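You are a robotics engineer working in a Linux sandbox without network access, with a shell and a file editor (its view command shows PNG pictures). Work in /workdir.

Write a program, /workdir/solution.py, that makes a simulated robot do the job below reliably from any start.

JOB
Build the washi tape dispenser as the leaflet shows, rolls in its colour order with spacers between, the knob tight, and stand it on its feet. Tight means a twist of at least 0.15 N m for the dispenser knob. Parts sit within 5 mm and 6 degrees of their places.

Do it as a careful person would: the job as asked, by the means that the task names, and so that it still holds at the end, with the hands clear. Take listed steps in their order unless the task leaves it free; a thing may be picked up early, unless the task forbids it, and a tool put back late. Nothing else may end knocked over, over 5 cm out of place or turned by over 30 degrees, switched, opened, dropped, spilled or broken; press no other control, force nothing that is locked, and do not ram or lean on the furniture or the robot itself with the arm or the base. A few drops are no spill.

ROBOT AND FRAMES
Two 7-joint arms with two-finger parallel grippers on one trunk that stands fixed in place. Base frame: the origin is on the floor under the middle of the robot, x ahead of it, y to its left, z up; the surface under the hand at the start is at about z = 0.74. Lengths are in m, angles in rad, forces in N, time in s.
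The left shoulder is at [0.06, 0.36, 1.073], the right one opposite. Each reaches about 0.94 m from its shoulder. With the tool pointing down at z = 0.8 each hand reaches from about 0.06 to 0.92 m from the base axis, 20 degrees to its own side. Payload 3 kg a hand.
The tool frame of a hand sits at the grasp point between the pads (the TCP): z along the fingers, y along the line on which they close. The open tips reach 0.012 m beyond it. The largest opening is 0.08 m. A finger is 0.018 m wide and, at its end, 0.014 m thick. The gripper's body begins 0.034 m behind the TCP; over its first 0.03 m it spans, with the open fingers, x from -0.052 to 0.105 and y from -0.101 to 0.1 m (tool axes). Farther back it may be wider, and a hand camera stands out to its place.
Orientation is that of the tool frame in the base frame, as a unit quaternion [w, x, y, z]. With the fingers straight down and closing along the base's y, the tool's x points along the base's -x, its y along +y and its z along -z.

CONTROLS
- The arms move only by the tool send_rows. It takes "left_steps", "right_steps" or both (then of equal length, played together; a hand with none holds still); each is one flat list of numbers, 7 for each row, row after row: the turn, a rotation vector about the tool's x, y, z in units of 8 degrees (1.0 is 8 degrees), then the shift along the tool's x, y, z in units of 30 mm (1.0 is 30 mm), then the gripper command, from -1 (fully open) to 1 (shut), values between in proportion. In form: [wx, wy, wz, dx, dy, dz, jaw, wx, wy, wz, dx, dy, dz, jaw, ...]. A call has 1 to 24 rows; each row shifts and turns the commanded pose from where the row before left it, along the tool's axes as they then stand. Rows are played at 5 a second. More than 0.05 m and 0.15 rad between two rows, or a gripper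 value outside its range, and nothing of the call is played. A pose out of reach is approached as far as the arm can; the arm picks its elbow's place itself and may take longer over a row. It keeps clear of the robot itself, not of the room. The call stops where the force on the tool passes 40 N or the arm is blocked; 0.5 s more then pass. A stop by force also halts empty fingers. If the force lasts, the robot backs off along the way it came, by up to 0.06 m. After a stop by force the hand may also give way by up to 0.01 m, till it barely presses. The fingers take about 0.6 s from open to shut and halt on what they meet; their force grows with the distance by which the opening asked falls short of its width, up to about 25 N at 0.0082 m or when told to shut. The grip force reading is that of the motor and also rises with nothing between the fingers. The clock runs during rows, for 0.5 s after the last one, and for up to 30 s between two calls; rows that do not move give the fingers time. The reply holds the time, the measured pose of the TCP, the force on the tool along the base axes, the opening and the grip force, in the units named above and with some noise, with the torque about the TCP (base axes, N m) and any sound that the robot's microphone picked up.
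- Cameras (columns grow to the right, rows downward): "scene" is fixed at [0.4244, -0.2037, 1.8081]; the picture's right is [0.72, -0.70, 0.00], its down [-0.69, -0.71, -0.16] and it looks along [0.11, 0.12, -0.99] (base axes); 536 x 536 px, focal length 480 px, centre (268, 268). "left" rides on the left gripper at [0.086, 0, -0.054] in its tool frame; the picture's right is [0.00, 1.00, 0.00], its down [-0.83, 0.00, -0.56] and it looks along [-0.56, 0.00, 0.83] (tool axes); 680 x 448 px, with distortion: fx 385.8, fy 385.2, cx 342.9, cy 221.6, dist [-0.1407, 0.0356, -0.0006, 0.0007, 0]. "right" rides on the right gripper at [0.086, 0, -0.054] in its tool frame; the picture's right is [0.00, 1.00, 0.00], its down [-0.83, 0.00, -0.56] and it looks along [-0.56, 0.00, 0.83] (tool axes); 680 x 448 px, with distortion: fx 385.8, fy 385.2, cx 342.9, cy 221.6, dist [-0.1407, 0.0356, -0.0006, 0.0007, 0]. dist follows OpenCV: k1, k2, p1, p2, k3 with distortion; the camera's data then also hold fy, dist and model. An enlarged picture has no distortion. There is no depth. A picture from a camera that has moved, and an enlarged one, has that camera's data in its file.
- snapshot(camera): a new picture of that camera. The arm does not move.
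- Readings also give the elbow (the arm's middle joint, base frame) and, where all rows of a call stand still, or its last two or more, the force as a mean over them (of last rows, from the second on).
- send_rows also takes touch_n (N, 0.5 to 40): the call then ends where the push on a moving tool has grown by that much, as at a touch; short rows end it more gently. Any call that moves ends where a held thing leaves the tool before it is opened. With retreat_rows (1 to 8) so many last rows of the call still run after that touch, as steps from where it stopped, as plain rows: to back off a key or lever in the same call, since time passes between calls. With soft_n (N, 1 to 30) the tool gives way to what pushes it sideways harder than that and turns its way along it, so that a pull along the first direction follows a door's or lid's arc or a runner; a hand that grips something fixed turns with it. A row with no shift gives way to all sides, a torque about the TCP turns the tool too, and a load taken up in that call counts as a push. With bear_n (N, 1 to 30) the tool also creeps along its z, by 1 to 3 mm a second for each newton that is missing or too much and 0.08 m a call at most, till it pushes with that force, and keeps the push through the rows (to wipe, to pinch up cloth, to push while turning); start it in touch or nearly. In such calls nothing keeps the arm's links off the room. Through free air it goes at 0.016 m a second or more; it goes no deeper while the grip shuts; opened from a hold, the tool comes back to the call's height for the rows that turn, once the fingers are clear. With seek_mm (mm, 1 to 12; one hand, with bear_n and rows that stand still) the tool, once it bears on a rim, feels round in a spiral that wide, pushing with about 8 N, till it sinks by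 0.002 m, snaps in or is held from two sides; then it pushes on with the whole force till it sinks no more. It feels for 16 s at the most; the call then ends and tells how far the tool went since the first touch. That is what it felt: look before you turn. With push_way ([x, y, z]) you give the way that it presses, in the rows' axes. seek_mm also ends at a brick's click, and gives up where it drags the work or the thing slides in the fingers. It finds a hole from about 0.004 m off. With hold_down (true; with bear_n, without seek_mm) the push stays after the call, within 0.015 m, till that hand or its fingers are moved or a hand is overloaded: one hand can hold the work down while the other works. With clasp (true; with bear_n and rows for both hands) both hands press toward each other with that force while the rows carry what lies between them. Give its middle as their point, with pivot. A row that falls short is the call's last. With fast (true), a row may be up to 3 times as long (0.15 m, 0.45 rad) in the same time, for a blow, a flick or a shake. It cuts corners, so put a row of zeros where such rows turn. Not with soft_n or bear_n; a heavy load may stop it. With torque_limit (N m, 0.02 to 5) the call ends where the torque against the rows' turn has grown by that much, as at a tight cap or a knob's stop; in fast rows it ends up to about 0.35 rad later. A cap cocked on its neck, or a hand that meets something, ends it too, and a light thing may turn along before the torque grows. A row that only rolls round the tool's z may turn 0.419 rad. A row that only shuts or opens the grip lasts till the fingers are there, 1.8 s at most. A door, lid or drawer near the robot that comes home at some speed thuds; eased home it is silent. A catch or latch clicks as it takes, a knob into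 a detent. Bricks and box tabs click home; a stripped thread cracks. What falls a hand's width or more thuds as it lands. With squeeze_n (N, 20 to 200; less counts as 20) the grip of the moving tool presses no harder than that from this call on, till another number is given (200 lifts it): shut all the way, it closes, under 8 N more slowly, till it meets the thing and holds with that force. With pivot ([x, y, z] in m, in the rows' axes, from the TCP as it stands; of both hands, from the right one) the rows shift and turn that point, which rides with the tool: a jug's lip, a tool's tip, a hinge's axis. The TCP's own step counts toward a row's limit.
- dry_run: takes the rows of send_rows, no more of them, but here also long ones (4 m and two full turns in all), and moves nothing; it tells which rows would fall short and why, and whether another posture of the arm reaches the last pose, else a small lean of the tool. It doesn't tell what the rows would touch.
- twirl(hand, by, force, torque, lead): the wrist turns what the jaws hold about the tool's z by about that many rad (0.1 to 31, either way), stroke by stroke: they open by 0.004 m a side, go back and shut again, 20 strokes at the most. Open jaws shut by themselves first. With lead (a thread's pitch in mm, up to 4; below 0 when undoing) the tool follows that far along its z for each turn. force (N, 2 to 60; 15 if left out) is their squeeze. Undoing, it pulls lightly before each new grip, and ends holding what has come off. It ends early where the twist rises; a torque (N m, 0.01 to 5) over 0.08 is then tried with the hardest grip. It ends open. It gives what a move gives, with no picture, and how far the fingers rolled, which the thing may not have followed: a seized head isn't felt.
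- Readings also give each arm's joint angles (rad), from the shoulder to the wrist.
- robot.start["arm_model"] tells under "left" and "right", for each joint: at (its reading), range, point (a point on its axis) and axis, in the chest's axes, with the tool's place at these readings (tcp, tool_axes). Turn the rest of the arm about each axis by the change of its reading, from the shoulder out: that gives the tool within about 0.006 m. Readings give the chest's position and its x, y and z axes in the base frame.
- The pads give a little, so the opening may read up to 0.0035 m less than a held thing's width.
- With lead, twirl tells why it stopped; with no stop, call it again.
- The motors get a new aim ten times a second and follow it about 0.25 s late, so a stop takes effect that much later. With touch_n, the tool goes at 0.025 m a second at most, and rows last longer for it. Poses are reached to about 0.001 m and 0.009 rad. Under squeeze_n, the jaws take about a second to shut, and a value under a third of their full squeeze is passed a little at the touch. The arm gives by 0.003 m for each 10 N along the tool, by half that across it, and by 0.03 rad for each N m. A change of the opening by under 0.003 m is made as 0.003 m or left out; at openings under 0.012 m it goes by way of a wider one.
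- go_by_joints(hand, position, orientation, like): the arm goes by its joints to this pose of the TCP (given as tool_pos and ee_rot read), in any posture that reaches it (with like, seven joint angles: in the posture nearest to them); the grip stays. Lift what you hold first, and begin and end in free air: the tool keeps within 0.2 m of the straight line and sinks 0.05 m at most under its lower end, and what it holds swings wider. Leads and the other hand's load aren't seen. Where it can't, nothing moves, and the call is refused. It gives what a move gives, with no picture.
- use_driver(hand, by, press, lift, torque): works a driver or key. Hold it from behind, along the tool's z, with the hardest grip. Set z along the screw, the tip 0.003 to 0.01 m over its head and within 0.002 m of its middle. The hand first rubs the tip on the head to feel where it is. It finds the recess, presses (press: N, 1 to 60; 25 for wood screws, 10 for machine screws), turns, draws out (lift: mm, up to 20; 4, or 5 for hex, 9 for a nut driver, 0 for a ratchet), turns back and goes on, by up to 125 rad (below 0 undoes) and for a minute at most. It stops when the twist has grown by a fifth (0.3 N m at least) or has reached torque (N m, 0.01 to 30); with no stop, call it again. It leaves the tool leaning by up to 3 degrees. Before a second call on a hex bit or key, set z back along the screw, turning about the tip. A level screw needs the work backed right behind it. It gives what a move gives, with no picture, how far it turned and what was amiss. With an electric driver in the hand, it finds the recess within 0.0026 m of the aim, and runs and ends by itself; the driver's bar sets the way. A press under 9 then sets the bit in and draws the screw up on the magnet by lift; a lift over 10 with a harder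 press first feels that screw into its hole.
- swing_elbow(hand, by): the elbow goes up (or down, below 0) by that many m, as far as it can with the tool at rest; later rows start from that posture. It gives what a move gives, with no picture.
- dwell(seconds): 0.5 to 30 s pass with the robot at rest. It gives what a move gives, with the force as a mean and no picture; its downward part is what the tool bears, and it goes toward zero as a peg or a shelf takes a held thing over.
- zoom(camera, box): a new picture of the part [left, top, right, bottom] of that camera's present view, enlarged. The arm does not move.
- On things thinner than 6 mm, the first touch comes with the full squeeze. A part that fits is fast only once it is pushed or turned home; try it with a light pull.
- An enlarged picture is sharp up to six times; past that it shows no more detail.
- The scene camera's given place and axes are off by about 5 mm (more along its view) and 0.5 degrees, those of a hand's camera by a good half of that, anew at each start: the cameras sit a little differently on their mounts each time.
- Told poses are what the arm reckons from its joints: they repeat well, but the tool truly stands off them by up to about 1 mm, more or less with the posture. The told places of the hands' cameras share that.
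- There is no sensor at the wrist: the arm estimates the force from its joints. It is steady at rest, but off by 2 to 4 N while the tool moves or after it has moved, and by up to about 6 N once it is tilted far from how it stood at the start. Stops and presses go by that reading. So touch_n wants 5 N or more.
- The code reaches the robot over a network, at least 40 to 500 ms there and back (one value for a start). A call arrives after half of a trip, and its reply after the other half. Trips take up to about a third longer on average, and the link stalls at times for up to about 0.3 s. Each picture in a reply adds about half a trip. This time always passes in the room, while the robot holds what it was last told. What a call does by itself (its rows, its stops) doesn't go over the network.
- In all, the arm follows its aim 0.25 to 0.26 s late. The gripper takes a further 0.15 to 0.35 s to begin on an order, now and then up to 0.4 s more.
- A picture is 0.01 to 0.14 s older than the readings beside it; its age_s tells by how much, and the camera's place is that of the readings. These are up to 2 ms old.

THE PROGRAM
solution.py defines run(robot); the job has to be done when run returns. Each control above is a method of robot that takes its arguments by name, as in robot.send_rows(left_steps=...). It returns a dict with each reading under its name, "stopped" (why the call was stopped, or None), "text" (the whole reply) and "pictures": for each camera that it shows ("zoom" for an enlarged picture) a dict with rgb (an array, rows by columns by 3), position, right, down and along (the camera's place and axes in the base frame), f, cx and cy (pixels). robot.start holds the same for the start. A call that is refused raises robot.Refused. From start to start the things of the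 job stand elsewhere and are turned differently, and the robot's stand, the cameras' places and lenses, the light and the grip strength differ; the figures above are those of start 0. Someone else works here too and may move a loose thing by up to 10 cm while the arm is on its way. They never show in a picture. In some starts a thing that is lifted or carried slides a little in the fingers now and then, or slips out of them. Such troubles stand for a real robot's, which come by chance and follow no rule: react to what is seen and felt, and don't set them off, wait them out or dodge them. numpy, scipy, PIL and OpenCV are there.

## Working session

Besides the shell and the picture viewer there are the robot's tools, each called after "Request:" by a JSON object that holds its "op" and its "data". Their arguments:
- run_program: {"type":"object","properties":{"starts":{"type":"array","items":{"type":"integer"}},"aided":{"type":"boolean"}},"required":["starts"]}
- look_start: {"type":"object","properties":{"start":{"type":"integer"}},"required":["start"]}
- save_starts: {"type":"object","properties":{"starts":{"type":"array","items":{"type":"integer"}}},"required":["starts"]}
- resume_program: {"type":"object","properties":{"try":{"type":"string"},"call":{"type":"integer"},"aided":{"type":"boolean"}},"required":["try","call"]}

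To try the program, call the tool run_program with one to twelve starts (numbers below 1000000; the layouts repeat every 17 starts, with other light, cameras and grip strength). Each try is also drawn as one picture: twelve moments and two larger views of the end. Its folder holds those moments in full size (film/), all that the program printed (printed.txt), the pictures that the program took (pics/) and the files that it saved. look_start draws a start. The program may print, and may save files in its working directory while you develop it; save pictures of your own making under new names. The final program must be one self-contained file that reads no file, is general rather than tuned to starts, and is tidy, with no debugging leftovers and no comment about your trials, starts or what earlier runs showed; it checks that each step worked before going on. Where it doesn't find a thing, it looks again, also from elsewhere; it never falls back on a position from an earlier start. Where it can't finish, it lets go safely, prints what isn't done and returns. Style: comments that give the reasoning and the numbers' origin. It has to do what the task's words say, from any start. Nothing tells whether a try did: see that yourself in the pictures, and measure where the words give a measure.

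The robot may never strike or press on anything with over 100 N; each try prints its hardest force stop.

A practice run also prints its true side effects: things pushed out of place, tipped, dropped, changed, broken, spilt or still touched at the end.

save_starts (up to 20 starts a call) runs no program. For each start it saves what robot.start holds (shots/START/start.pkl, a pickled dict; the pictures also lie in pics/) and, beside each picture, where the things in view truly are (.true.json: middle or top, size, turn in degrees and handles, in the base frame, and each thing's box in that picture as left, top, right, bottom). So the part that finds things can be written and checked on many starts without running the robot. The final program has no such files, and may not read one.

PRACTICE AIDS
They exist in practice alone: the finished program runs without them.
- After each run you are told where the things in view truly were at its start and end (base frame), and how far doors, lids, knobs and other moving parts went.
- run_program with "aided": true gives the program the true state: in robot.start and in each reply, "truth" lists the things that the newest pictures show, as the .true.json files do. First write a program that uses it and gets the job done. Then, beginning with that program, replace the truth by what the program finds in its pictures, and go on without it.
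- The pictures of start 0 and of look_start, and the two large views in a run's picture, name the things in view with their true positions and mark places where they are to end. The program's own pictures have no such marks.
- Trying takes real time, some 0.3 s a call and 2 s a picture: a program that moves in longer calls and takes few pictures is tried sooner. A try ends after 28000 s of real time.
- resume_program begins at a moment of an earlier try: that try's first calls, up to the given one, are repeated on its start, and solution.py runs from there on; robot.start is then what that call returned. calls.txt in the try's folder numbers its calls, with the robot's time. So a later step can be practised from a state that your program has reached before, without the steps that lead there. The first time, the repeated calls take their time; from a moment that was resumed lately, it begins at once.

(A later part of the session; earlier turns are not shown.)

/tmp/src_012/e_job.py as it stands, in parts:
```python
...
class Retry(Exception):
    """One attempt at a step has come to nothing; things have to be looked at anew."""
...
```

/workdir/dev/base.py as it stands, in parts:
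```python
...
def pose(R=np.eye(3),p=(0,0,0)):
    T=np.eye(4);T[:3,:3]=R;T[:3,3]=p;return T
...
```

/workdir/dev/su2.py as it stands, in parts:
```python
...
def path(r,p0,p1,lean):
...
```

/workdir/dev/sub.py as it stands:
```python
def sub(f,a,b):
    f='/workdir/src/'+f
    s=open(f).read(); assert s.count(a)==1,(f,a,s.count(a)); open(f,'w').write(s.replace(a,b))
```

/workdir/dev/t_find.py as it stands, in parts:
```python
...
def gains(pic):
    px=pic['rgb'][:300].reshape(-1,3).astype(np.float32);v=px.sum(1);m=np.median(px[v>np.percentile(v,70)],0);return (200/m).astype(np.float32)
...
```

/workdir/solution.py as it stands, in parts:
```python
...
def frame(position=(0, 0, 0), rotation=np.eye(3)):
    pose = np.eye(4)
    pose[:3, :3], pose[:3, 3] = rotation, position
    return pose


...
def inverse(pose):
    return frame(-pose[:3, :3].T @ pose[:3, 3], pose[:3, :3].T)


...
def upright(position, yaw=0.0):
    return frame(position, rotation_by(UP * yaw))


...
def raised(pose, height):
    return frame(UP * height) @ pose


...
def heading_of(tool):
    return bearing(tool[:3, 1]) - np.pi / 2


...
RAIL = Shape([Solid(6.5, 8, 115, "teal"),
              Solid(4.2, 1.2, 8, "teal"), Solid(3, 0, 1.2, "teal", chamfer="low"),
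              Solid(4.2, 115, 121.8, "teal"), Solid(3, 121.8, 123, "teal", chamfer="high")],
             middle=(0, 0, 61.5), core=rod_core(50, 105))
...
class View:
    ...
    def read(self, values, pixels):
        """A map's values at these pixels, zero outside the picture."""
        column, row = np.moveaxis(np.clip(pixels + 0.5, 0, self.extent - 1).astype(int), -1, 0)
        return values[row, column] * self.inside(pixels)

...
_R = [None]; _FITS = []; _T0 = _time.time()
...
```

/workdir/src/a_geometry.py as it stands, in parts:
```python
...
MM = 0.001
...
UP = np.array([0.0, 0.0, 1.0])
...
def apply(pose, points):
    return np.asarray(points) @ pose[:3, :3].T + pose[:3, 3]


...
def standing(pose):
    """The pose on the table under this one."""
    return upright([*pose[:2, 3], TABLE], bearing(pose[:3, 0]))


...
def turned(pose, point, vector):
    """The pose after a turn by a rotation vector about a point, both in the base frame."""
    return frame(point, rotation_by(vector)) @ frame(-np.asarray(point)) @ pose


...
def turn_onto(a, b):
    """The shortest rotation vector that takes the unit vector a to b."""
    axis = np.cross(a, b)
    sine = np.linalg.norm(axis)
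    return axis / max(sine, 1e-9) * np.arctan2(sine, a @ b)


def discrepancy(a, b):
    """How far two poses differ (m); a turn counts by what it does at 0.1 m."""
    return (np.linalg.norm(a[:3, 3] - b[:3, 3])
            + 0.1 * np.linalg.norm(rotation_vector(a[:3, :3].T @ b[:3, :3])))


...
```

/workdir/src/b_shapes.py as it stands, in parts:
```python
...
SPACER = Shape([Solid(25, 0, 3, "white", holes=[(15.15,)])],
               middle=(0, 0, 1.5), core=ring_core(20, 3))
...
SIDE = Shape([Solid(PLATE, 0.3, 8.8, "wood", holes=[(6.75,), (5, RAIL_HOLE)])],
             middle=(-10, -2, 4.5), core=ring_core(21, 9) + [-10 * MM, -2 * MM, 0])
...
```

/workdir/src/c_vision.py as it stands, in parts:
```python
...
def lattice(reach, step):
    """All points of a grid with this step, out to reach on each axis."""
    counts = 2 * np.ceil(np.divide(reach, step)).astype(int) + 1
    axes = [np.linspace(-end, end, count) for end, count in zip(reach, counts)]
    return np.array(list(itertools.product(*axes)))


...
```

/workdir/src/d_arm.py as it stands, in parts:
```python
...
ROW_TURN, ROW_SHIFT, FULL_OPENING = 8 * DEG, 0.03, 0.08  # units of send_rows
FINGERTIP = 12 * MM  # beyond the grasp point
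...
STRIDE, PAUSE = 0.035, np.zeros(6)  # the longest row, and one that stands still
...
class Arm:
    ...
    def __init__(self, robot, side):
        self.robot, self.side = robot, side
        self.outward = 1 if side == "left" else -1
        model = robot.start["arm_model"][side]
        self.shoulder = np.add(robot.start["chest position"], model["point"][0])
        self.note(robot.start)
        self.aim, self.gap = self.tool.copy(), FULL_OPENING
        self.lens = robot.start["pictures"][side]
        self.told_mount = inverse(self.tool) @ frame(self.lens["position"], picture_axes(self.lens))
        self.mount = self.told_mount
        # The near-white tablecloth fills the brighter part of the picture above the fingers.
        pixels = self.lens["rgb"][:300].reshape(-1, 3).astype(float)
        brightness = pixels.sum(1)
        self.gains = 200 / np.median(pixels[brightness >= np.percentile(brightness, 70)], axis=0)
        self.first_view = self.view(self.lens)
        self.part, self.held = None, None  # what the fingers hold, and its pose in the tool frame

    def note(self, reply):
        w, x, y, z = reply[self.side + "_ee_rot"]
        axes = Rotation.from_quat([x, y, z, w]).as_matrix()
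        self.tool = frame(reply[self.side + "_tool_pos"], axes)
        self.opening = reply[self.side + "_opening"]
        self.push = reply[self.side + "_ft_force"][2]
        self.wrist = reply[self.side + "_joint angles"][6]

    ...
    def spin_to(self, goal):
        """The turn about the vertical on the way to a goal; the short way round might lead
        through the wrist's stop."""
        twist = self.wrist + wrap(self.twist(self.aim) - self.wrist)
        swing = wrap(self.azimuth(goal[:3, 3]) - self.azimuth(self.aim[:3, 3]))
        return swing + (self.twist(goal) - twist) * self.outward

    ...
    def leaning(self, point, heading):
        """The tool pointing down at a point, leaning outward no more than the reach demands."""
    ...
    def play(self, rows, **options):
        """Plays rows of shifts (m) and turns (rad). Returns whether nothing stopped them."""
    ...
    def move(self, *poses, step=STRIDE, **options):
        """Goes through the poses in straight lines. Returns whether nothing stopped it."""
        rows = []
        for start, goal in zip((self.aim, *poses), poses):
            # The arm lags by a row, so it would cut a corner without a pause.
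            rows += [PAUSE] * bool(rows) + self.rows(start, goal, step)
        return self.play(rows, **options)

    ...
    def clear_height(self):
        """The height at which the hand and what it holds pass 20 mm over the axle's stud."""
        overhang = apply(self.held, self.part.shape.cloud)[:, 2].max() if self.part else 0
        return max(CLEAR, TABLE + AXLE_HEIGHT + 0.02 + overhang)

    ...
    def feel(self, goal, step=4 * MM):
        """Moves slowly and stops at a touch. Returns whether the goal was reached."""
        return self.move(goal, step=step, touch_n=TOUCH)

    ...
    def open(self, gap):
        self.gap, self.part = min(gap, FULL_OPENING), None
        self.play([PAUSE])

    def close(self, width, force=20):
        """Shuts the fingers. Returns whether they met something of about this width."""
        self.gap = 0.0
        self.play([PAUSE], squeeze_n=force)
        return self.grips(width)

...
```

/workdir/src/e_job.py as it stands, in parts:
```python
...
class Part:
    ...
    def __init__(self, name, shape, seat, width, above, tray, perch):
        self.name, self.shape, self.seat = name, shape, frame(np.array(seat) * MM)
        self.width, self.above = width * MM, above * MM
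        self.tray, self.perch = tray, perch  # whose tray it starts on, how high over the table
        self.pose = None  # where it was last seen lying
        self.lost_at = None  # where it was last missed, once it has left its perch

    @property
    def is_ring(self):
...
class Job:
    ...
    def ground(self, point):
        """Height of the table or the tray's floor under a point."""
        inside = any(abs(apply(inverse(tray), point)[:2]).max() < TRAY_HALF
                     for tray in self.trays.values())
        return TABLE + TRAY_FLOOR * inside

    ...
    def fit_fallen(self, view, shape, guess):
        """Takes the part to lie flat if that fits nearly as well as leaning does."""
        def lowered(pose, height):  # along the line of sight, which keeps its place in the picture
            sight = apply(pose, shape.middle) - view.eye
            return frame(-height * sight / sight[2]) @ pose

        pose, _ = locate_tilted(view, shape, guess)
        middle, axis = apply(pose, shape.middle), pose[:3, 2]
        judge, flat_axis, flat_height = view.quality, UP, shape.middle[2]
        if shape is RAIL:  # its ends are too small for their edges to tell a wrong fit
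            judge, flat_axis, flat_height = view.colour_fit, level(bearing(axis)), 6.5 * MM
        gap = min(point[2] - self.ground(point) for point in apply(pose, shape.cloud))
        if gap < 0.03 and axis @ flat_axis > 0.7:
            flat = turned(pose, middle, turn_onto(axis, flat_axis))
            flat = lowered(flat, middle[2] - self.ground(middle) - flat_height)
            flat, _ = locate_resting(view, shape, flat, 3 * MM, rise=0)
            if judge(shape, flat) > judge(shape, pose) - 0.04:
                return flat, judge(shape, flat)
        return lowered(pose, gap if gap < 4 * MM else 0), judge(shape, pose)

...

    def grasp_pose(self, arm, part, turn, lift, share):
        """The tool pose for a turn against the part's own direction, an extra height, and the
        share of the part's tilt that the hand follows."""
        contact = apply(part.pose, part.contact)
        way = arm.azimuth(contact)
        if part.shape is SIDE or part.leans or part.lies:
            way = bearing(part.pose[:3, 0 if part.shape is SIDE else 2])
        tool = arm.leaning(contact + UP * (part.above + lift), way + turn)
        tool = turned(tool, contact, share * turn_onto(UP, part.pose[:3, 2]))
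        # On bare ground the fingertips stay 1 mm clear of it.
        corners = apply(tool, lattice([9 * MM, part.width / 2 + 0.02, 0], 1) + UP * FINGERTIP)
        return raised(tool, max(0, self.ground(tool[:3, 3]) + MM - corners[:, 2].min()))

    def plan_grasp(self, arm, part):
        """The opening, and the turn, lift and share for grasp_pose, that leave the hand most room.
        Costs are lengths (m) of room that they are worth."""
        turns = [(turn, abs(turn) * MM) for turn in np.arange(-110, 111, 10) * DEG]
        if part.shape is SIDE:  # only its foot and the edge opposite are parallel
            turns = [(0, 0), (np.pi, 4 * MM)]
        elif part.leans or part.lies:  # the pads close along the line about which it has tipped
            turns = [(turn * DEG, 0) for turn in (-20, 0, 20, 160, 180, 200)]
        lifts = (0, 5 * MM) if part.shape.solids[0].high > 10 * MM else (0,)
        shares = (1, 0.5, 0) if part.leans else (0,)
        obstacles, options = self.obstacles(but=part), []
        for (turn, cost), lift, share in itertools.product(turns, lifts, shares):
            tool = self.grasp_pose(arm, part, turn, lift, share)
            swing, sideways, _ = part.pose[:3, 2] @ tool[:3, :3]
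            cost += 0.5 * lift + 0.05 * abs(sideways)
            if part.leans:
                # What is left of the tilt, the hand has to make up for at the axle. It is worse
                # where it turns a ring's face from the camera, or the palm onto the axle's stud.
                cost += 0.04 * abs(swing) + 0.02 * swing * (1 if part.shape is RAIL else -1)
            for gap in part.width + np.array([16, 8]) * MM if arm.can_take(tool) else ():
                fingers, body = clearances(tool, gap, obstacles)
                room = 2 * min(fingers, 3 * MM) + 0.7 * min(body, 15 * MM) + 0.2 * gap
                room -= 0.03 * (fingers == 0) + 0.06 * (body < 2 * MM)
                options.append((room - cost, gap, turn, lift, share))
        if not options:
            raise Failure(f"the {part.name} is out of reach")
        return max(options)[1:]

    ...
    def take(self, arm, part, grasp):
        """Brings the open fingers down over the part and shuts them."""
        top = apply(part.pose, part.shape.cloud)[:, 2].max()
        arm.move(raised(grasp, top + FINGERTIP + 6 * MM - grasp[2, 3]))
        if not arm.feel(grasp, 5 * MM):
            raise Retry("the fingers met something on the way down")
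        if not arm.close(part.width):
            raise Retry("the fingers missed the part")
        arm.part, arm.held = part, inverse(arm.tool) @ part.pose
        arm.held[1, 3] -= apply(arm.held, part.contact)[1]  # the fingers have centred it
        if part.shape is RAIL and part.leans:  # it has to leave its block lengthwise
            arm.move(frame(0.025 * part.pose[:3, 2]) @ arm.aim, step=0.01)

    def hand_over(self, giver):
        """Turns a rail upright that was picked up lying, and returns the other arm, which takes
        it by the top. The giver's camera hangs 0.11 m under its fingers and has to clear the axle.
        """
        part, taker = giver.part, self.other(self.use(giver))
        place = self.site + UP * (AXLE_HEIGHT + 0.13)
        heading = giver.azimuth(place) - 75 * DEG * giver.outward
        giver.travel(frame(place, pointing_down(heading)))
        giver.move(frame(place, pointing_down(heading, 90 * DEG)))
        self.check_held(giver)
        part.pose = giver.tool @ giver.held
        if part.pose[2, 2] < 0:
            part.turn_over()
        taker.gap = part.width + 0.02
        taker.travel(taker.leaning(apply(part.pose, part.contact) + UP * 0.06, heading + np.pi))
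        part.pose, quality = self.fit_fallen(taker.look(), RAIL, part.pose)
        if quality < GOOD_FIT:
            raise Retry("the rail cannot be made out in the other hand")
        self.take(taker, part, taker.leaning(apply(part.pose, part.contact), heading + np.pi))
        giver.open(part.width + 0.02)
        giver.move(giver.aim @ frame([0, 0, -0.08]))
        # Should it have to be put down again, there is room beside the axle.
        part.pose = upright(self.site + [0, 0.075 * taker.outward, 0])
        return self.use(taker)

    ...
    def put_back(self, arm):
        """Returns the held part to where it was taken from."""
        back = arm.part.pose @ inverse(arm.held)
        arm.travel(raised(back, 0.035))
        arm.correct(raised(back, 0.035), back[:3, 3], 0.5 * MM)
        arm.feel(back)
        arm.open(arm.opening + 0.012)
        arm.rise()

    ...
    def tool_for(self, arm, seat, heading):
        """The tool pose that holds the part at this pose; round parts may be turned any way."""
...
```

```bash
cd /workdir && python - <<'E'
import sys,re; sys.path.insert(0,'dev')
from sub import sub
f='e_job.py'
sub('d_arm.py','''        self.part, self.held = None, None  # what the fingers hold, and its pose in the tool frame
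''','''        self.part, self.held = None, None  # what the fingers hold, and its pose in the tool frame
        self.rest = None  # the pose in which that can be put down again
''')
sub(f,'''        arm.part, arm.held = part, inverse(arm.tool) @ part.pose
''','''        arm.part, arm.held, arm.rest = part, inverse(arm.tool) @ part.pose, part.pose
''')
sub(f,'''        # Should it have to be put down again, there is room beside the axle.
        part.pose = upright(self.site + [0, 0.075 * taker.outward, 0])
''','''        taker.rest = upright(self.site + [0, 0.075 * taker.outward, 0])  # short of the tray
''')
sub(f,'''        back = arm.part.pose @ inverse(arm.held)
''','''        arm.part.pose, back = arm.rest, arm.rest @ inverse(arm.held)
        if arm.part.shape.round and not (arm.part.leans or arm.part.lies):
            back = self.tool_for(arm, arm.rest, heading_of(back))
''')
E
grep -n "def put_back" -A14 src/e_job.py
cat > dev/inject.py <<'E'


# ---- dev: lets parts drop on the way, to practise the recovery
ATTEMPTS = 8
DROPS = {}
_dropped = {}; _rng = [None]
_present = Job.present
def _drop(job, arm, heading, height, advance=0.0):
    part = arm.part
    if _rng[0] is None: _rng[0] = np.random.default_rng(int(abs(job.site[0]) * 1e7 + job.left.gains[0] * 1e6) % 100000)
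    rng = _rng[0]; chance = DROPS.get(part.name, DROPS.get(part.name.split()[0], DROPS.get(part.name.split()[-1], 0)))
    k = _dropped[part.name] = _dropped.get(part.name, 0) + 1
    if rng.random() >= chance - (k - 1): return _present(job, arm, heading, height, advance)
    goal = job.tool_for(arm, raised(job.axle @ part.seat, height), heading)
    goal = frame(np.r_[rng.normal(size=2) * 0.008, 0]) @ goal
    start = raised(arm.aim, max(0, arm.clear_height() - arm.aim[2, 3]))
    rows = arm.rows(arm.aim, start, STRIDE) + [PAUSE] + arm.rows(start, raised(goal, max(0, arm.clear_height() - goal[2, 3])), STRIDE, arm.spin_to(goal)) + [PAUSE] * 4
    k = int(rng.integers(2, len(rows) - 2))
    if part.shape is RAIL and _dropped[part.name] == 1 and EARLY_RAIL:
        arm.move(frame([*rng.normal(size=2) * 0.002, 0.03]) @ arm.aim); rows, k = [PAUSE] * 5, 2
    rows = rows[:k + 3]
    if len(rows) > 24: arm.play(rows[:len(rows) - 24]); k -= len(rows) - 24; rows = rows[-24:]
    steps = [float(v) for i, row in enumerate(rows) for v in (*row[3:] / ROW_TURN, *row[:3] / ROW_SHIFT, 1 if i < k - 2 else -1)]
    r = _R[0].send_rows(**{arm.side + "_steps": steps}); arm.note(r); arm.aim = arm.tool.copy(); arm.play([PAUSE] * 4)
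    raise Retry(f"DROPPED at {arm.tool[:3, 3]}")
Job.present = _drop
EARLY_RAIL = False
E
cat > mki.sh <<'E'
#!/bin/bash
# mki.sh "python lines" [try call]: dev build with injected drops
cd /workdir; ./mk.sh $2 $3 >/dev/null; cat dev/inject.py >> solution.py; echo -e "$1" >> solution.py
python -c "import ast;ast.parse(open('solution.py').read())" && wc -l solution.py
E
chmod +x mki.sh; ./mki.sh "SKIP_RINGS = True; DROPS = {'rail': 2}; EARLY_RAIL = True\nJob.tighten = Job.stand = lambda s: None"; cat dev/log.sh
```

```text
538:    def put_back(self, arm):
539-        """Returns the held part to where it was taken from."""
540-        arm.part.pose, back = arm.rest, arm.rest @ inverse(arm.held)
541-        if arm.part.shape.round and not (arm.part.leans or arm.part.lies):
542-            back = self.tool_for(arm, arm.rest, heading_of(back))
543-        arm.travel(raised(back, 0.035))
544-        arm.correct(raised(back, 0.035), back[:3, 3], 0.5 * MM)
545-        arm.feel(back)
546-        arm.open(arm.opening + 0.012)
547-        arm.rise()
548-
549-    def check_held(self, arm):
550-        if not arm.grips(arm.part.width):
551-            part, arm.part = arm.part, None
552-            self.lose(part, arm.tool[:3, 3], "the part has slipped out of the fingers")
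1920 solution.py
#!/bin/bash
# log.sh RUN from to : dev log between two call numbers
awk -v a=$2 -v b=$3 '/^\[/{split(substr($1,2),x," ");n=x[1]+0} n>=a && n<=b' /workdir/runs/$1/log.txt | sed 's/ w=[0-9]*//; s/dispenser //' | cut -c1-${4:-170}
```

```bash
cd /workdir && python - <<'E'
import sys,re; sys.path.insert(0,'dev')
from sub import sub
f='e_job.py'
sub(f,'''        if arm.part.shape.round and not (arm.part.leans or arm.part.lies):
            back = self.tool_for(arm, arm.rest, heading_of(back))
''','')
sub(f,'''upright(self.site + [0, 0.075 * taker.outward, 0])  # short of the tray''','''frame([0, 0.075 * taker.outward, 0]) @ standing(part.pose)  # beside the axle''')
E
./mki.sh "SKIP_RINGS = True; DROPS = {'rail': 2}; EARLY_RAIL = True\nJob.tighten = Job.stand = lambda s: None\nJob.fit = lambda s, p: _fit(s, p) if p.shape is RAIL else None"
```

```text
1919 solution.py
```

Request:
{"op": "run_program", "data": {"starts": [0,7], "aided": true}}

```text
start 0: the program ran to its end; ended at 175 s after 89 calls; force stops 0; side effects: none; picture: runs/019_start0/film.png
truly, at the start (base frame, m): dispenser axle middle [0.788, -0.09, 0.808], turned -53.0 degrees; pink washi roll middle [0.731, 0.186, 0.751], turned -95.0 degrees; spacer disc middle [0.613, -0.286, 0.753], turned -90.0 degrees; orange washi roll middle [0.659, 0.273, 0.751], turned -95.0 degrees; spacer disc middle [0.612, -0.366, 0.753], turned -90.0 degrees; yellow washi roll middle [0.724, 0.107, 0.751], turned -95.0 degrees; spacer disc middle [0.612, -0.446, 0.753], turned -90.0 degrees; green washi roll middle [0.645, 0.114, 0.751], turned -95.0 degrees; spacer disc middle [0.693, -0.286, 0.753], turned -90.0 degrees; blue washi roll middle [0.738, 0.266, 0.751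], turned -95.0 degrees; spacer disc middle [0.692, -0.366, 0.753], turned -90.0 degrees; purple washi roll middle [0.652, 0.193, 0.751], turned -95.0 degrees; tape rail middle [0.817, 0.229, 0.809], turned -95.0 degrees; dispenser side middle [0.774, -0.362, 0.756], turned 180.0 degrees; dispenser knob middle [0.809, 0.134, 0.753], turned -95.0 degrees; green spacer tray middle [0.694, -0.366, 0.746], turned -90.0 degrees
truly, at the end (base frame, m): dispenser axle middle [0.635, -0.054, 0.808], turned -100.0 degrees; pink washi roll middle [0.732, 0.186, 0.751], turned -95.0 degrees; spacer disc middle [0.613, -0.286, 0.753], turned -90.0 degrees; orange washi roll middle [0.659, 0.273, 0.751], turned -95.0 degrees; spacer disc middle [0.612, -0.366, 0.753], turned -90.0 degrees; yellow washi roll middle [0.725, 0.107, 0.751], turned -95.0 degrees; spacer disc middle [0.612, -0.446, 0.753], turned -90.0 degrees; green washi roll middle [0.645, 0.114, 0.751], turned -95.0 degrees; spacer disc middle [0.693, -0.286, 0.753], turned -90.0 degrees; blue washi roll middle [0.741, 0.264, 0.751], turned -95.0 degrees; spacer disc middle [0.692, -0.366, 0.753], turned -90.0 degrees; purple washi roll middle [0.652, 0.193, 0.751], turned -95.0 degrees; tape rail middle [0.767, 0.287, 0.75], turned -119.0 degrees; dispenser side middle [0.774, -0.362, 0.756], turned 180.0 degrees; dispenser knob middle [0.809, 0.134, 0.753], turned -95.0 degrees; grey tape tray middle [0.734, 0.186, 0.757], turned -95.0 degrees
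[0 t=0] wall 16:34:07
[53 t=98] Trying again to fit the rail: DROPPED at [0.8211 0.2277 0.8852].
[54 t=99] Trying again to fit the rail: the part has slipped out of the fingers.
[65 t=122] Trying again to fit the rail: DROPPED at [0.7584 0.2256 1.0031].
[66 t=122] Trying again to fit the rail: the part has slipped out of the fingers.
[73 t=139] Trying again to fit the rail: the fingers met something on the way down.
[78 t=149] Trying again to fit the rail: the fingers met something on the way down.
[83 t=159] Trying again to fit the rail: the fingers met something on the way down.
[88 t=172] Stopped: the fingers met something on the way down. Not done: fit the rail; fit the side; fit the knob; tighten the knob; stand the dispenser on its feet.
[89 t=175] end wall 16:39:01

start 7: the program ran to its end; ended at 146 s after 90 calls; force stops 0; side effects: none; picture: runs/019_start7/film.png
truly, at the start (base frame, m): dispenser axle middle [0.72, 0.031, 0.808], turned 158.0 degrees; pink washi roll middle [0.704, 0.26, 0.751], turned -84.0 degrees; spacer disc middle [0.606, -0.187, 0.753], turned -90.0 degrees; orange washi roll middle [0.617, 0.331, 0.751], turned -84.0 degrees; spacer disc middle [0.606, -0.267, 0.753], turned -90.0 degrees; yellow washi roll middle [0.713, 0.181, 0.751], turned -84.0 degrees; spacer disc middle [0.606, -0.347, 0.753], turned -90.0 degrees; green washi roll middle [0.633, 0.172, 0.751], turned -84.0 degrees; spacer disc middle [0.686, -0.187, 0.753], turned -90.0 degrees; blue washi roll middle [0.696, 0.34, 0.751], turned -84.0 degrees; spacer disc middle [0.686, -0.267, 0.753], turned -90.0 degrees; purple washi roll middle [0.625, 0.252, 0.751], turned -84.0 degrees; tape rail middle [0.781, 0.318, 0.809],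 turned -84.0 degrees; dispenser side middle [0.768, -0.262, 0.756], turned -180.0 degrees; dispenser knob middle [0.791, 0.224, 0.753], turned -84.0 degrees; green spacer tray middle [0.688, -0.267, 0.746], turned -90.0 degrees
truly, at the end (base frame, m): dispenser axle middle [0.671, -0.003, 0.808], turned -95.0 degrees; pink washi roll middle [0.704, 0.26, 0.751], turned -84.0 degrees; spacer disc middle [0.606, -0.187, 0.753], turned -90.0 degrees; orange washi roll middle [0.616, 0.331, 0.751], turned -84.0 degrees; spacer disc middle [0.606, -0.267, 0.753], turned -90.0 degrees; yellow washi roll middle [0.712, 0.18, 0.751], turned -84.0 degrees; spacer disc middle [0.606, -0.347, 0.753], turned -90.0 degrees; green washi roll middle [0.633, 0.172, 0.751], turned -84.0 degrees; spacer disc middle [0.686, -0.187, 0.753], turned -90.0 degrees; blue washi roll middle [0.696, 0.34, 0.751], turned -84.0 degrees; spacer disc middle [0.686, -0.267, 0.753], turned -90.0 degrees; purple washi roll middle [0.625, 0.252, 0.751], turned -84.0 degrees; tape rail middle [0.639, -0.007, 0.802], turned -74.0 degrees; dispenser side middle [0.768, -0.262, 0.756], turned -180.0 degrees; dispenser knob middle [0.79, 0.224, 0.753], turned -84.0 degrees; green spacer tray middle [0.688, -0.267, 0.746], turned -90.0 degrees
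[0 t=0] wall 16:34:08
[51 t=85] Trying again to fit the rail: DROPPED at [0.7802 0.319  0.885 ].
[52 t=86] Trying again to fit the rail: the part has slipped out of the fingers.
[64 t=110] Trying again to fit the rail: DROPPED at [0.783  0.3185 1.0028].
[65 t=110] Trying again to fit the rail: the part has slipped out of the fingers.
[90 t=146] end wall 16:38:31
```

```bash
cd /workdir && dev/log.sh 019_start0 46 74 210; echo; dev/log.sh 019_start7 52 90 210
```

```text
[50 t=90] close left True 0.0125 F 1.3
Trying again to fit the rail: DROPPED at [0.8211 0.2277 0.8852].
Trying again to fit the rail: the part has slipped out of the fingers.
[57 t=102] spot rail [822.4 225.9 759.6] yaw 2.3 tilt 24.0 true tape rail d=[ 1.8 -0.4 -4.2] yaw -95.0 tilt 25
[57 t=102] plan_grasp rail [822.4 225.9 759.6] yaw 2.3 tilt 24.0 left gap 0.0290 turn 200 (0, 1) clear [71.4566 87.2089]
[59 t=107] spot rail [823.1 226.6 762.8] yaw 2.5 tilt 24.6 true tape rail d=[ 1.7 -0.2 -1.3] yaw -95.0 tilt 25
[62 t=115] close left True 0.0125 F -0.9
Trying again to fit the rail: DROPPED at [0.7584 0.2256 1.0031].
Trying again to fit the rail: the part has slipped out of the fingers.
[69 t=125] spot rail [819.3 257.  750.5] yaw 60.6 tilt 90.0 true tape rail d=[-1.3  0.2  0.5] yaw -119.0 tilt 90
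[69 t=125] choose_site [ 0.6482 -0.055   0.74  ]
[69 t=125] plan_grasp rail [819.3 257.  750.5] yaw 60.6 tilt 90.0 left gap 0.0290 turn 180 (0, 0) clear [ 0. 16.]
[71 t=131] spot rail [821.3 257.  750.5] yaw 60.6 tilt 90.0 true tape rail d=[0.7 0.2 0.5] yaw -119.0 tilt 90
   ! 73 ["stopped in row 3 (left hand): the force on the tool changed by as much as was asked; the commanded pose now lies on the row's line, as far along as the tool got"]
Trying again to fit the rail: the fingers met something on the way down.
[74 t=141] choose_site [ 0.6482 -0.055   0.74  ]
[74 t=141] plan_grasp rail [821.3 257.  750.5] yaw 60.6 tilt 90.0 left gap 0.0290 turn 180 (0, 0) clear [ 0. 16.]

[55 t=89] spot rail [819.3 316.2 753.6] yaw 0.2 tilt 18.7 true tape rail d=[18.6 -0.5  2.8] yaw -83.0 tilt 0
[55 t=89] plan_grasp rail [819.3 316.2 753.6] yaw 0.2 tilt 18.7 left gap 0.0290 turn 180 (0, 1) clear [65.9592 95.3028]
[57 t=93] spot rail [783.1 318.3 744. ] yaw 0.0 tilt 0.3 true tape rail d=[ 2.4  0.2 -3.5] yaw -83.0 tilt 0
[57 t=93] plan_grasp rail [783.1 318.3 744. ] yaw 0.0 tilt 0.3 left gap 0.0290 turn 0 (0, 0) clear [ 65.0162 111.0162]
[59 t=98] spot rail [781.9 318.6 744. ] yaw 0.0 tilt 0.7 true tape rail d=[ 1.6  0.3 -3.5] yaw -83.0 tilt 0
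[62 t=105] close left True 0.0125 F 1.7
Trying again to fit the rail: DROPPED at [0.783  0.3185 1.0028].
Trying again to fit the rail: the part has slipped out of the fingers.
[68 t=113] spot rail [788.9 318.8 757.7] yaw 0.2 tilt 19.3 true tape rail d=[ 3.7 -0.  -3.2] yaw -73.0 tilt 19
[68 t=113] plan_grasp rail [788.9 318.8 757.7] yaw 0.2 tilt 19.3 left gap 0.0290 turn 180 (0, 1) clear [71.7235 98.1723]
[70 t=117] spot rail [784.7 318.9 759.9] yaw -0.6 tilt 18.5 true tape rail d=[ 0.3  0.1 -0.8] yaw -73.0 tilt 19
[73 t=124] close left True 0.0125 F 0.9
      fit measure_held q=0.90 c=1.00 moved [ 0.  -0.3  1. ]
[76 t=128] measure_held [ 0.1 -0.4 -1.2] axis [ 0.6 -0.4] true tape rail d=[ 0.7 -0.2 -0.9] yaw -74.0 tilt 0
      fit see_axle q=0.94 c=1.00 moved [ 0.3  0.1 -0.3]
[76 t=128] see_axle True [683.8  -2.2 740. ] yaw -5.1 tilt 0.0 true axle d=[ 0.2 -0.   0. ] yaw -95.0 tilt 0
      fit measure_held q=0.90 c=0.98 moved [-0.1  0.   0.1]
[79 t=135] measure_held [ 0.3 -0.4 -1.4] axis [ 0.7 -0.3] true tape rail d=[-0.2  0.6 -0.7] yaw -74.0 tilt 0
      fit close_up q=0.99 c=1.00 moved [-0.1  0.3 -0.4]
[80 t=135] close_up [683.7  -1.9 739.6] yaw -5.1 tilt 0.0
      fit measure_held q=0.88 c=0.95 moved [-0.1 -0.   0. ]
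[82 t=136] measure_held [ 0.3 -0.4 -1.4] axis [ 0.6 -0.3] true tape rail d=[0.1 0.5 0.1] yaw -74.0 tilt 0
[85 t=139] correct err [-0.11  0.2   0.06]
[86 t=140] lower left 0.7 F 1.8
      fit is_seated q=0.98 c=0.91 moved [-0.2 -0.2 -0. ]
[89 t=144] is_seated rail True ======
end wall 16:38:31
```

View /workdir/runs/019_start7/film.png

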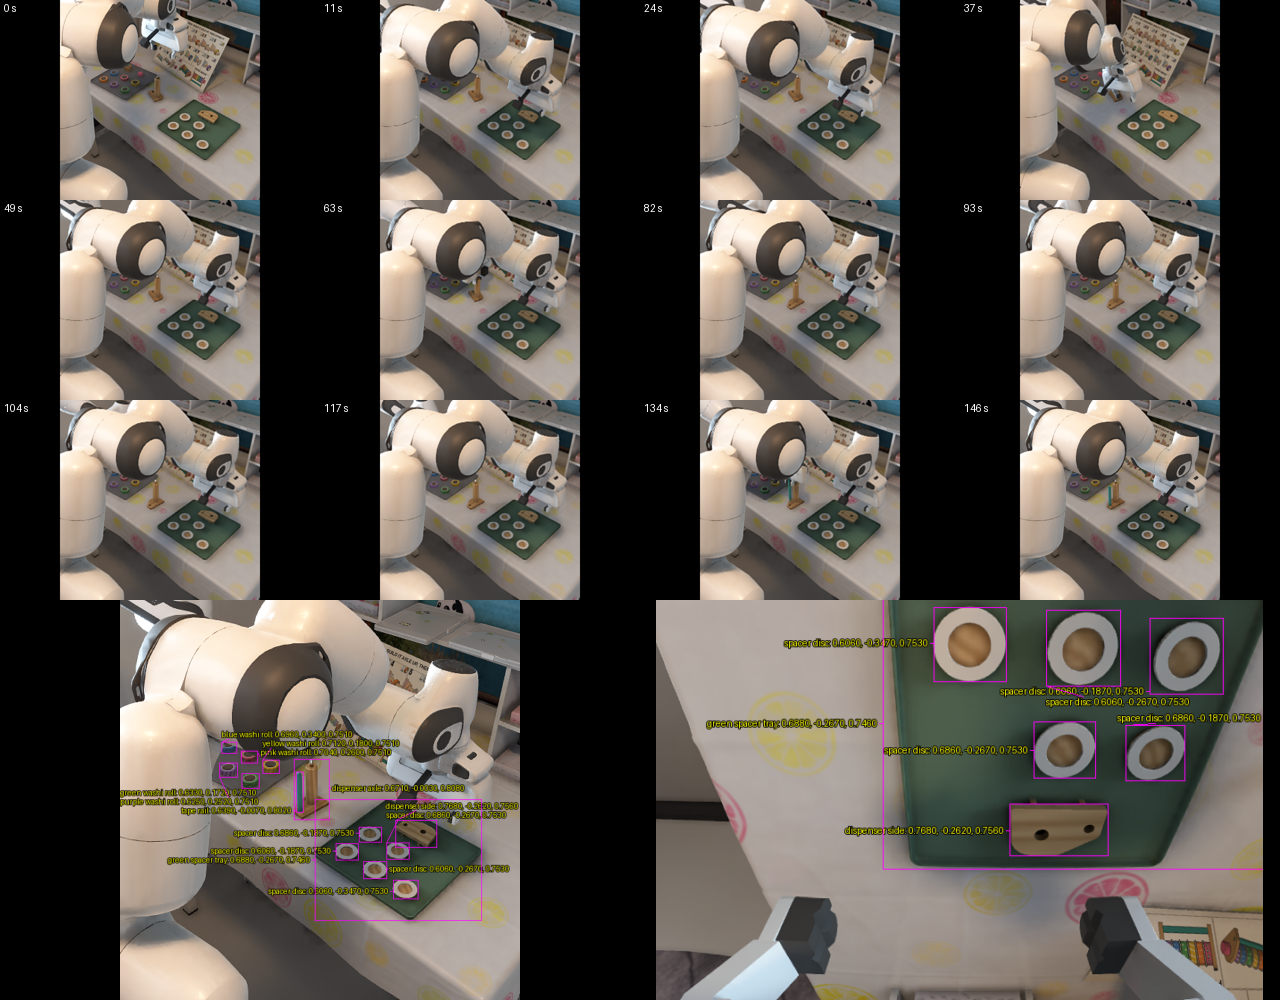

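```bash
cd /workdir && python - <<'E'
import sys,re; sys.path.insert(0,'dev')
from sub import sub
f='e_job.py'
sub(f,'''    def grasp_pose(self, arm, part, turn, lift, share):
        """The tool pose for a turn against the part's own direction, an extra height, and the
        share of the part's tilt that the hand follows."""
''','''    def grasp_pose(self, arm, part, turn, lift, back, share):
        """The tool pose for a turn against the part's own direction, an extra height, a shift
        toward the camera, and the share of the part's tilt that the hand follows."""
''')
sub(f,'''        tool = arm.leaning(contact + UP * (part.above + lift), way + turn)
        tool = turned(tool, contact, share * turn_onto(UP, part.pose[:3, 2]))
        # On bare ground the fingertips stay 1 mm clear of it.
        corners = apply(tool, lattice([9 * MM, part.width / 2 + 0.02, 0], 1) + UP * FINGERTIP)
        return raised(tool, max(0, self.ground(tool[:3, 3]) + MM - corners[:, 2].min()))
''','''        contact -= back * part.pose[:3, 2] * np.sign(np.cos(turn))
        tool = arm.leaning(contact + UP * (part.above + lift), way + turn)
        tool = turned(tool, contact, share * turn_onto(UP, part.pose[:3, 2]))
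        # The fingertips stay 1 mm clear of the ground, but need all there is of a thin spacer.
        floor = self.ground(tool[:3, 3]) + MM * (part.shape is not SPACER)
        corners = apply(tool, lattice([9 * MM, part.width / 2 + 0.02, 0], 1) + UP * FINGERTIP)
        return raised(tool, max(0, floor - corners[:, 2].min()))
''')
sub(f,'''        """The opening, and the turn, lift and share for grasp_pose, that leave the hand most room.
''','''        """The opening and the choices for grasp_pose that leave the hand most room.
''')
sub(f,'''        lifts = (0, 5 * MM) if part.shape.solids[0].high > 10 * MM else (0,)
''','''        lifts = (0, 4 * MM) if part.leans or part.shape not in (SPACER, SIDE) else (0,)
        backs = (0, 0.02, 0.04) if part.lies else (0,)
''')
sub(f,'''        for (turn, cost), lift, share in itertools.product(turns, lifts, shares):
            tool = self.grasp_pose(arm, part, turn, lift, share)
            swing, sideways, _ = part.pose[:3, 2] @ tool[:3, :3]
            cost += 0.5 * lift + 0.05 * abs(sideways)
''','''        for (turn, cost), lift, back, share in itertools.product(turns, lifts, backs, shares):
            tool = self.grasp_pose(arm, part, turn, lift, back, share)
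            swing, sideways, _ = part.pose[:3, 2] @ tool[:3, :3]
            cost += 0.5 * lift + 0.03 * back + 0.05 * abs(sideways)
            cost += 8 * MM * sum(discrepancy(tool, other) < 0.03 for other in part.misses)
''')
sub(f,'options.append((room - cost, gap, turn, lift, share))','options.append((room - cost, gap, turn, lift, back, share))')
sub(f,'''        if not arm.feel(grasp, 5 * MM):
            raise Retry("the fingers met something on the way down")
        if not arm.close(part.width):
            raise Retry("the fingers missed the part")
''','''        if not arm.feel(grasp, 5 * MM) or not arm.close(part.width):
            part.misses.append(grasp)
            raise Retry("the fingers did not get hold of the part")
''')
sub(f,'''        self.lost_at = None  # where it was last missed, once it has left its perch
''','''        self.lost_at = None  # where it was last missed, once it has left its perch
        self.misses = []  # tool poses at which the fingers did not get it
''')
sub(f,'''            if judge(shape, flat) > judge(shape, pose) - 0.04:''','''            if judge(shape, flat) > judge(shape, pose) - 0.05:''')
s=open('dev/inject.py').read()
s=s.replace("k = int(rng.integers(2, len(rows) - 2))","k = int(rng.integers(int(LATE * len(rows)) + 2, len(rows) - 1))")+"LATE = 0\n"
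open('dev/inject.py','w').write(s)
E
./mki.sh "SKIP_RINGS = True; DROPS = {'rail': 1}; LATE = 0.65\nJob.tighten = Job.stand = lambda s: None\nJob.fit = lambda s, p: _fit(s, p) if p.shape is RAIL else None"
```

```text
1924 solution.py
```

Request:
{"op": "run_program", "data": {"starts": [0,2], "aided": true}}

```text
start 0: the program ran to its end; ended at 191 s after 109 calls; force stops 0; side effects: wa rail on the floor; picture: runs/020_start0/film.png
truly, at the start (base frame, m): dispenser axle middle [0.788, -0.09, 0.808], turned -53.0 degrees; pink washi roll middle [0.731, 0.186, 0.751], turned -95.0 degrees; spacer disc middle [0.613, -0.286, 0.753], turned -90.0 degrees; orange washi roll middle [0.659, 0.273, 0.751], turned -95.0 degrees; spacer disc middle [0.612, -0.366, 0.753], turned -90.0 degrees; yellow washi roll middle [0.724, 0.107, 0.751], turned -95.0 degrees; spacer disc middle [0.612, -0.446, 0.753], turned -90.0 degrees; green washi roll middle [0.645, 0.114, 0.751], turned -95.0 degrees; spacer disc middle [0.693, -0.286, 0.753], turned -90.0 degrees; blue washi roll middle [0.738, 0.266, 0.751], turned -95.0 degrees; spacer disc middle [0.692, -0.366, 0.753], turned -90.0 degrees; purple washi roll middle [0.652, 0.193, 0.751], turned -95.0 degrees; tape rail middle [0.817, 0.229, 0.809], turned -95.0 degrees; dispenser side middle [0.774, -0.362, 0.756], turned 180.0 degrees; dispenser knob middle [0.809, 0.134, 0.753], turned -95.0 degrees; green spacer tray middle [0.694, -0.366, 0.746], turned -90.0 degrees
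truly, at the end (base frame, m): dispenser axle middle [0.635, -0.054, 0.808], turned -100.0 degrees; pink washi roll middle [0.731, 0.186, 0.751], turned -95.0 degrees; spacer disc middle [0.613, -0.286, 0.753], turned -90.0 degrees; orange washi roll middle [0.659, 0.273, 0.751], turned -95.0 degrees; spacer disc middle [0.612, -0.366, 0.753], turned -90.0 degrees; yellow washi roll middle [0.724, 0.107, 0.751], turned -95.0 degrees; spacer disc middle [0.612, -0.446, 0.753], turned -90.0 degrees; green washi roll middle [0.645, 0.114, 0.751], turned -95.0 degrees; spacer disc middle [0.693, -0.286, 0.753], turned -90.0 degrees; blue washi roll middle [0.738, 0.266, 0.751], turned -95.0 degrees; spacer disc middle [0.692, -0.366, 0.753], turned -90.0 degrees; purple washi roll middle [0.652, 0.193, 0.751], turned -95.0 degrees; tape rail middle [0.265, -0.138, 0.007], turned -61.0 degrees; dispenser side middle [0.774, -0.362, 0.756], turned 180.0 degrees; dispenser knob middle [0.809, 0.134, 0.753], turned -95.0 degrees; green spacer tray middle [0.694, -0.366, 0.746], turned -90.0 degrees
[0 t=0] wall 16:40:57
[52 t=99] Trying again to fit the rail: DROPPED at [ 0.6029 -0.044   1.0042].
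[52 t=99] Trying again to fit the rail: the part has slipped out of the fingers.
[109 t=191] Stopped: the rail was not found. Not done: fit the rail; fit the side; fit the knob; tighten the knob; stand the dispenser on its feet.
[109 t=191] end wall 16:45:38

start 2: the program ran to its end; ended at 224 s after 104 calls; force stops 0; side effects: none; picture: runs/020_start2/film.png
truly, at the start (base frame, m): dispenser axle middle [0.572, -0.013, 0.808], turned 11.0 degrees; pink washi roll middle [0.606, 0.262, 0.751], turned -85.0 degrees; spacer disc middle [0.536, -0.197, 0.753], turned -88.0 degrees; orange washi roll middle [0.52, 0.335, 0.751], turned -85.0 degrees; spacer disc middle [0.539, -0.277, 0.753], turned -88.0 degrees; yellow washi roll middle [0.613, 0.182, 0.751], turned -85.0 degrees; spacer disc middle [0.542, -0.357, 0.753], turned -88.0 degrees; green washi roll middle [0.534, 0.176, 0.751], turned -85.0 degrees; spacer disc middle [0.616, -0.195, 0.753], turned -88.0 degrees; blue washi roll middle [0.6, 0.342, 0.751], turned -85.0 degrees; spacer disc middle [0.619, -0.275, 0.753], turned -88.0 degrees; purple washi roll middle [0.527, 0.255, 0.751], turned -85.0 degrees; tape rail middle [0.684, 0.319, 0.809], turned -85.0 degrees; dispenser side middle [0.701, -0.267, 0.756], turned -178.0 degrees; dispenser knob middle [0.692, 0.224, 0.753], turned -85.0 degrees; green spacer tray middle [0.621, -0.275, 0.746], turned -88.0 degrees
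truly, at the end (base frame, m): dispenser axle middle [0.621, 0.036, 0.808], turned -94.0 degrees; pink washi roll middle [0.606, 0.262, 0.751], turned -85.0 degrees; spacer disc middle [0.536, -0.197, 0.753], turned -88.0 degrees; orange washi roll middle [0.52, 0.335, 0.751], turned -85.0 degrees; spacer disc middle [0.539, -0.277, 0.753], turned -88.0 degrees; yellow washi roll middle [0.613, 0.182, 0.751], turned -85.0 degrees; spacer disc middle [0.542, -0.357, 0.753], turned -88.0 degrees; green washi roll middle [0.534, 0.176, 0.751], turned -85.0 degrees; spacer disc middle [0.616, -0.195, 0.753], turned -88.0 degrees; blue washi roll middle [0.6, 0.342, 0.751], turned -85.0 degrees; spacer disc middle [0.619, -0.275, 0.753], turned -88.0 degrees; purple washi roll middle [0.527, 0.255, 0.751], turned -85.0 degrees; tape rail middle [0.59, 0.032, 0.802], turned -82.0 degrees; dispenser side middle [0.701, -0.267, 0.756], turned -178.0 degrees; dispenser knob middle [0.692, 0.224, 0.753], turned -85.0 degrees; green spacer tray middle [0.621, -0.275, 0.746], turned -88.0 degrees
[0 t=0] wall 16:40:58
[52 t=114] Trying again to fit the rail: DROPPED at [ 0.5624 -0.0114  1.0049].
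[52 t=114] Trying again to fit the rail: the part has slipped out of the fingers.
[104 t=224] end wall 16:46:38
```

```bash
cd /workdir && dev/log.sh 020_start2 52 110 210; dev/log.sh 020_start0 50 60 200
```

```text
[57 t=120] see_axle False [610.2  -5.4 740. ] yaw -9.1 tilt 0.0 true axle d=[0.6 0.6 0. ] yaw -99.0 tilt 0
      fit is_seated q=0.38 c=0.54 moved [  5.2 -11.4  -2. ]
      fit see_axle q=0.55 c=0.79 moved [-0.1 -0.7  0. ]
[59 t=125] see_axle False [610.2  -5.4 740. ] yaw -9.1 tilt 0.0 true axle d=[0.6 0.6 0. ] yaw -99.0 tilt 0
      fit is_seated q=0.00 c=0.00 moved [ -4.1 -13.6 -13.4]
[59 t=125] is_seated rail False ======
[62 t=132] spot rail [ 607.  -147.6  753.9] yaw 19.6 tilt 93.7 true tape rail d=[ 2.9  0.8 -3.1] yaw -163.0 tilt 84
[62 t=132] choose_site [0.6346 0.0379 0.74  ]
      fit see_axle q=0.95 c=0.96 moved [ 0.1  0.  -0.6]
[65 t=139] see_axle True [610.3  -5.4 740. ] yaw -9.2 tilt 0.0 true axle d=[ 0.6  0.7 -0. ] yaw -99.0 tilt 0
[68 t=147] close right True 0.0283 F 0.1
      fit see_axle q=0.94 c=0.96 moved [-0.5  0.  -1. ]
[73 t=153] see_axle True [634.5  37.4 740. ] yaw -4.1 tilt 0.0 true axle d=[0.9 0.3 0. ] yaw -94.0 tilt 0
[73 t=153] plan_grasp rail [ 607.  -147.6  753.9] yaw 19.6 tilt 93.7 right gap 0.0290 turn 0 (0, 0, 0) clear [27.3436 32.    ]
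[75 t=158] spot rail [567.8 -31.  745.6] yaw 14.7 tilt 84.0 true tape rail d=[-0.1  0.3 -0.9] yaw -163.0 tilt 84
[78 t=169] close right True 0.012 F 0.0
[85 t=186] close left True 0.0126 F 3.1
[89 t=196] hand_over left
      fit measure_held q=0.93 c=1.00 moved [0.3 0.  0.4]
[91 t=200] measure_held [0.7 0.2 0. ] axis [5.8 0.3] true tape rail d=[-0.1 -0.2  0.6] yaw -82.0 tilt 179
      fit see_axle q=0.95 c=1.00 moved [-0.6 -1.3 -0.2]
[91 t=200] see_axle True [633.9  36.1 740. ] yaw -4.6 tilt 0.0 true axle d=[ 0.3 -0.9 -0. ] yaw -94.0 tilt 0
      fit measure_held q=0.94 c=1.00 moved [-0.2  0.1  0.2]
[94 t=207] measure_held [ 0.9  0.2 -0.1] axis [5.9 0.2] true tape rail d=[0.3 0.4 0.6] yaw -82.0 tilt 180
      fit close_up q=0.99 c=1.00 moved [ 0.2  0.5 -0.1]
[95 t=207] close_up [634.1  36.6 739.9] yaw -4.5 tilt 0.0
      fit measure_held q=0.96 c=1.00 moved [-0.  0.  0.]
[97 t=210] measure_held [ 1.   0.2 -0.1] axis [5.8 0.2] true tape rail d=[0.6 0.2 0.1] yaw -82.0 tilt 180
[99 t=213] correct err [0.02 0.12 0.68]
[100 t=215] lower left -0.1 F 1.3
      fit is_seated q=0.98 c=0.93 moved [0.1 0.3 0.7]
[103 t=219] is_seated rail True ======
end wall 16:46:38
[50 t=90] close left True 0.0125 F 1.3
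   ! 51 ['heard: thud']
   ! 52 ['heard: thud']
Trying again to fit the rail: DROPPED at [ 0.6029 -0.044   1.0042].
Trying again to fit the rail: the part has slipped out of the fingers.
      fit is_seated q=0.00 c=0.00 moved [-2.4 -1.   2.2]
      fit see_axle q=0.54 c=0.74 moved [ 1.5 -0.  -0.3]
[57 t=104] see_axle False [647.7 -54.3 740. ] yaw -10.2 tilt 0.0 true axle d=[ 0. -0.  0.] yaw -100.0 tilt 0
      fit is_seated q=0.00 c=0.00 moved [-6.5  1.1 -0.5]
      fit see_axle q=0.59 c=0.75 moved [ 0.8  0.9 -0.8]
[59 t=108] see_axle False [647.7 -54.3 740. ] yaw -10.2 tilt 0.0 true axle d=[ 0. -0.  0.] yaw -100.0 tilt 0
      fit is_seated q=0.00 c=0.00 moved [ 0.7 -0.4  1.8]
[59 t=108] is_seated rail False ======
```

View /workdir/runs/020_start2/film.png

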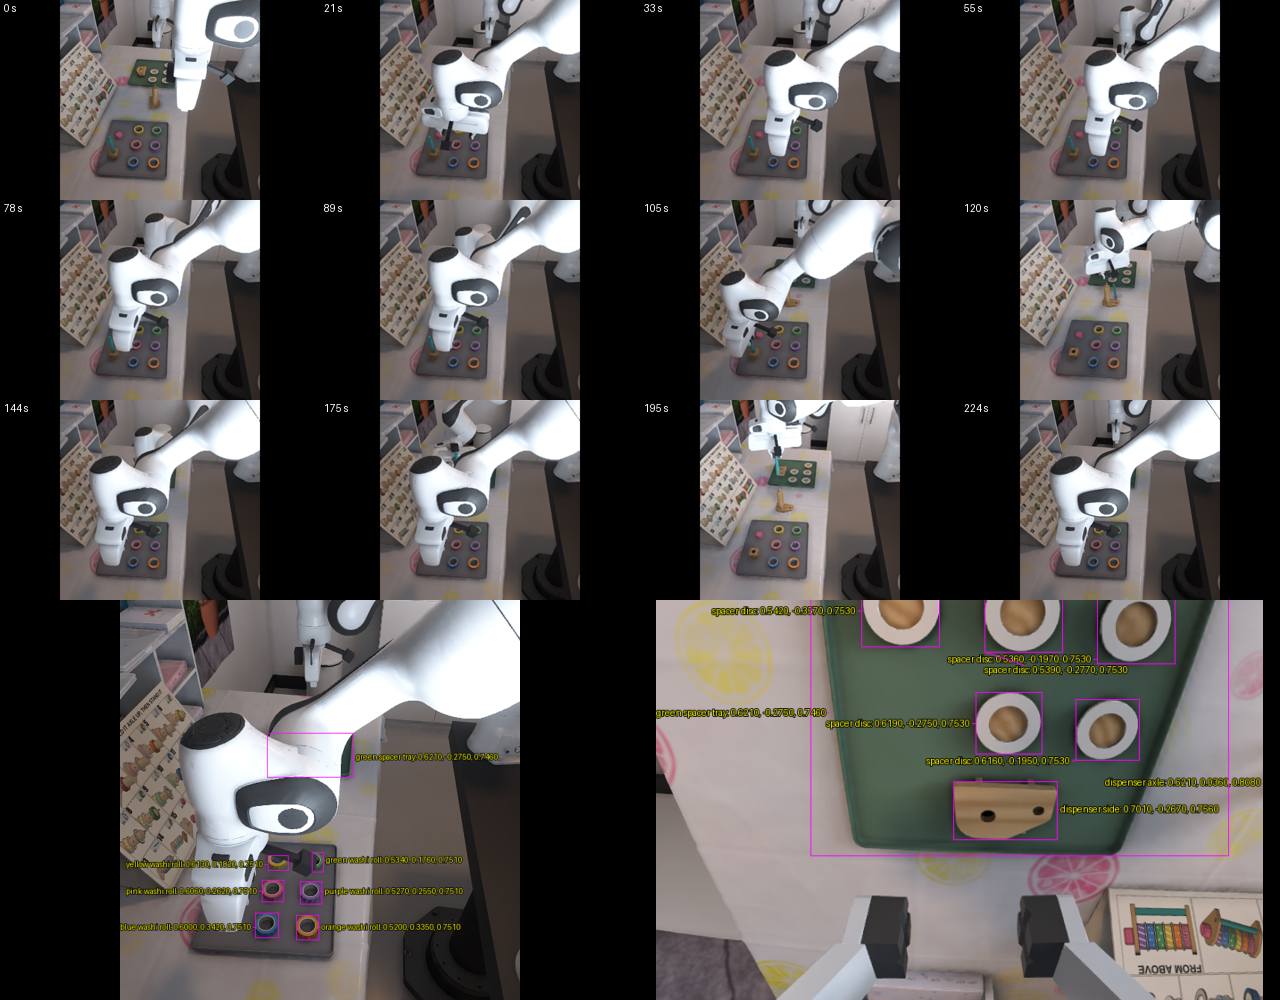

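```bash
cd /workdir; ./mki.sh "DROPS = {'roll': 0.5, 'spacer': 0.6, 'rail': 1, 'side': 1, 'knob': 1}"
```

```text
1922 solution.py
```

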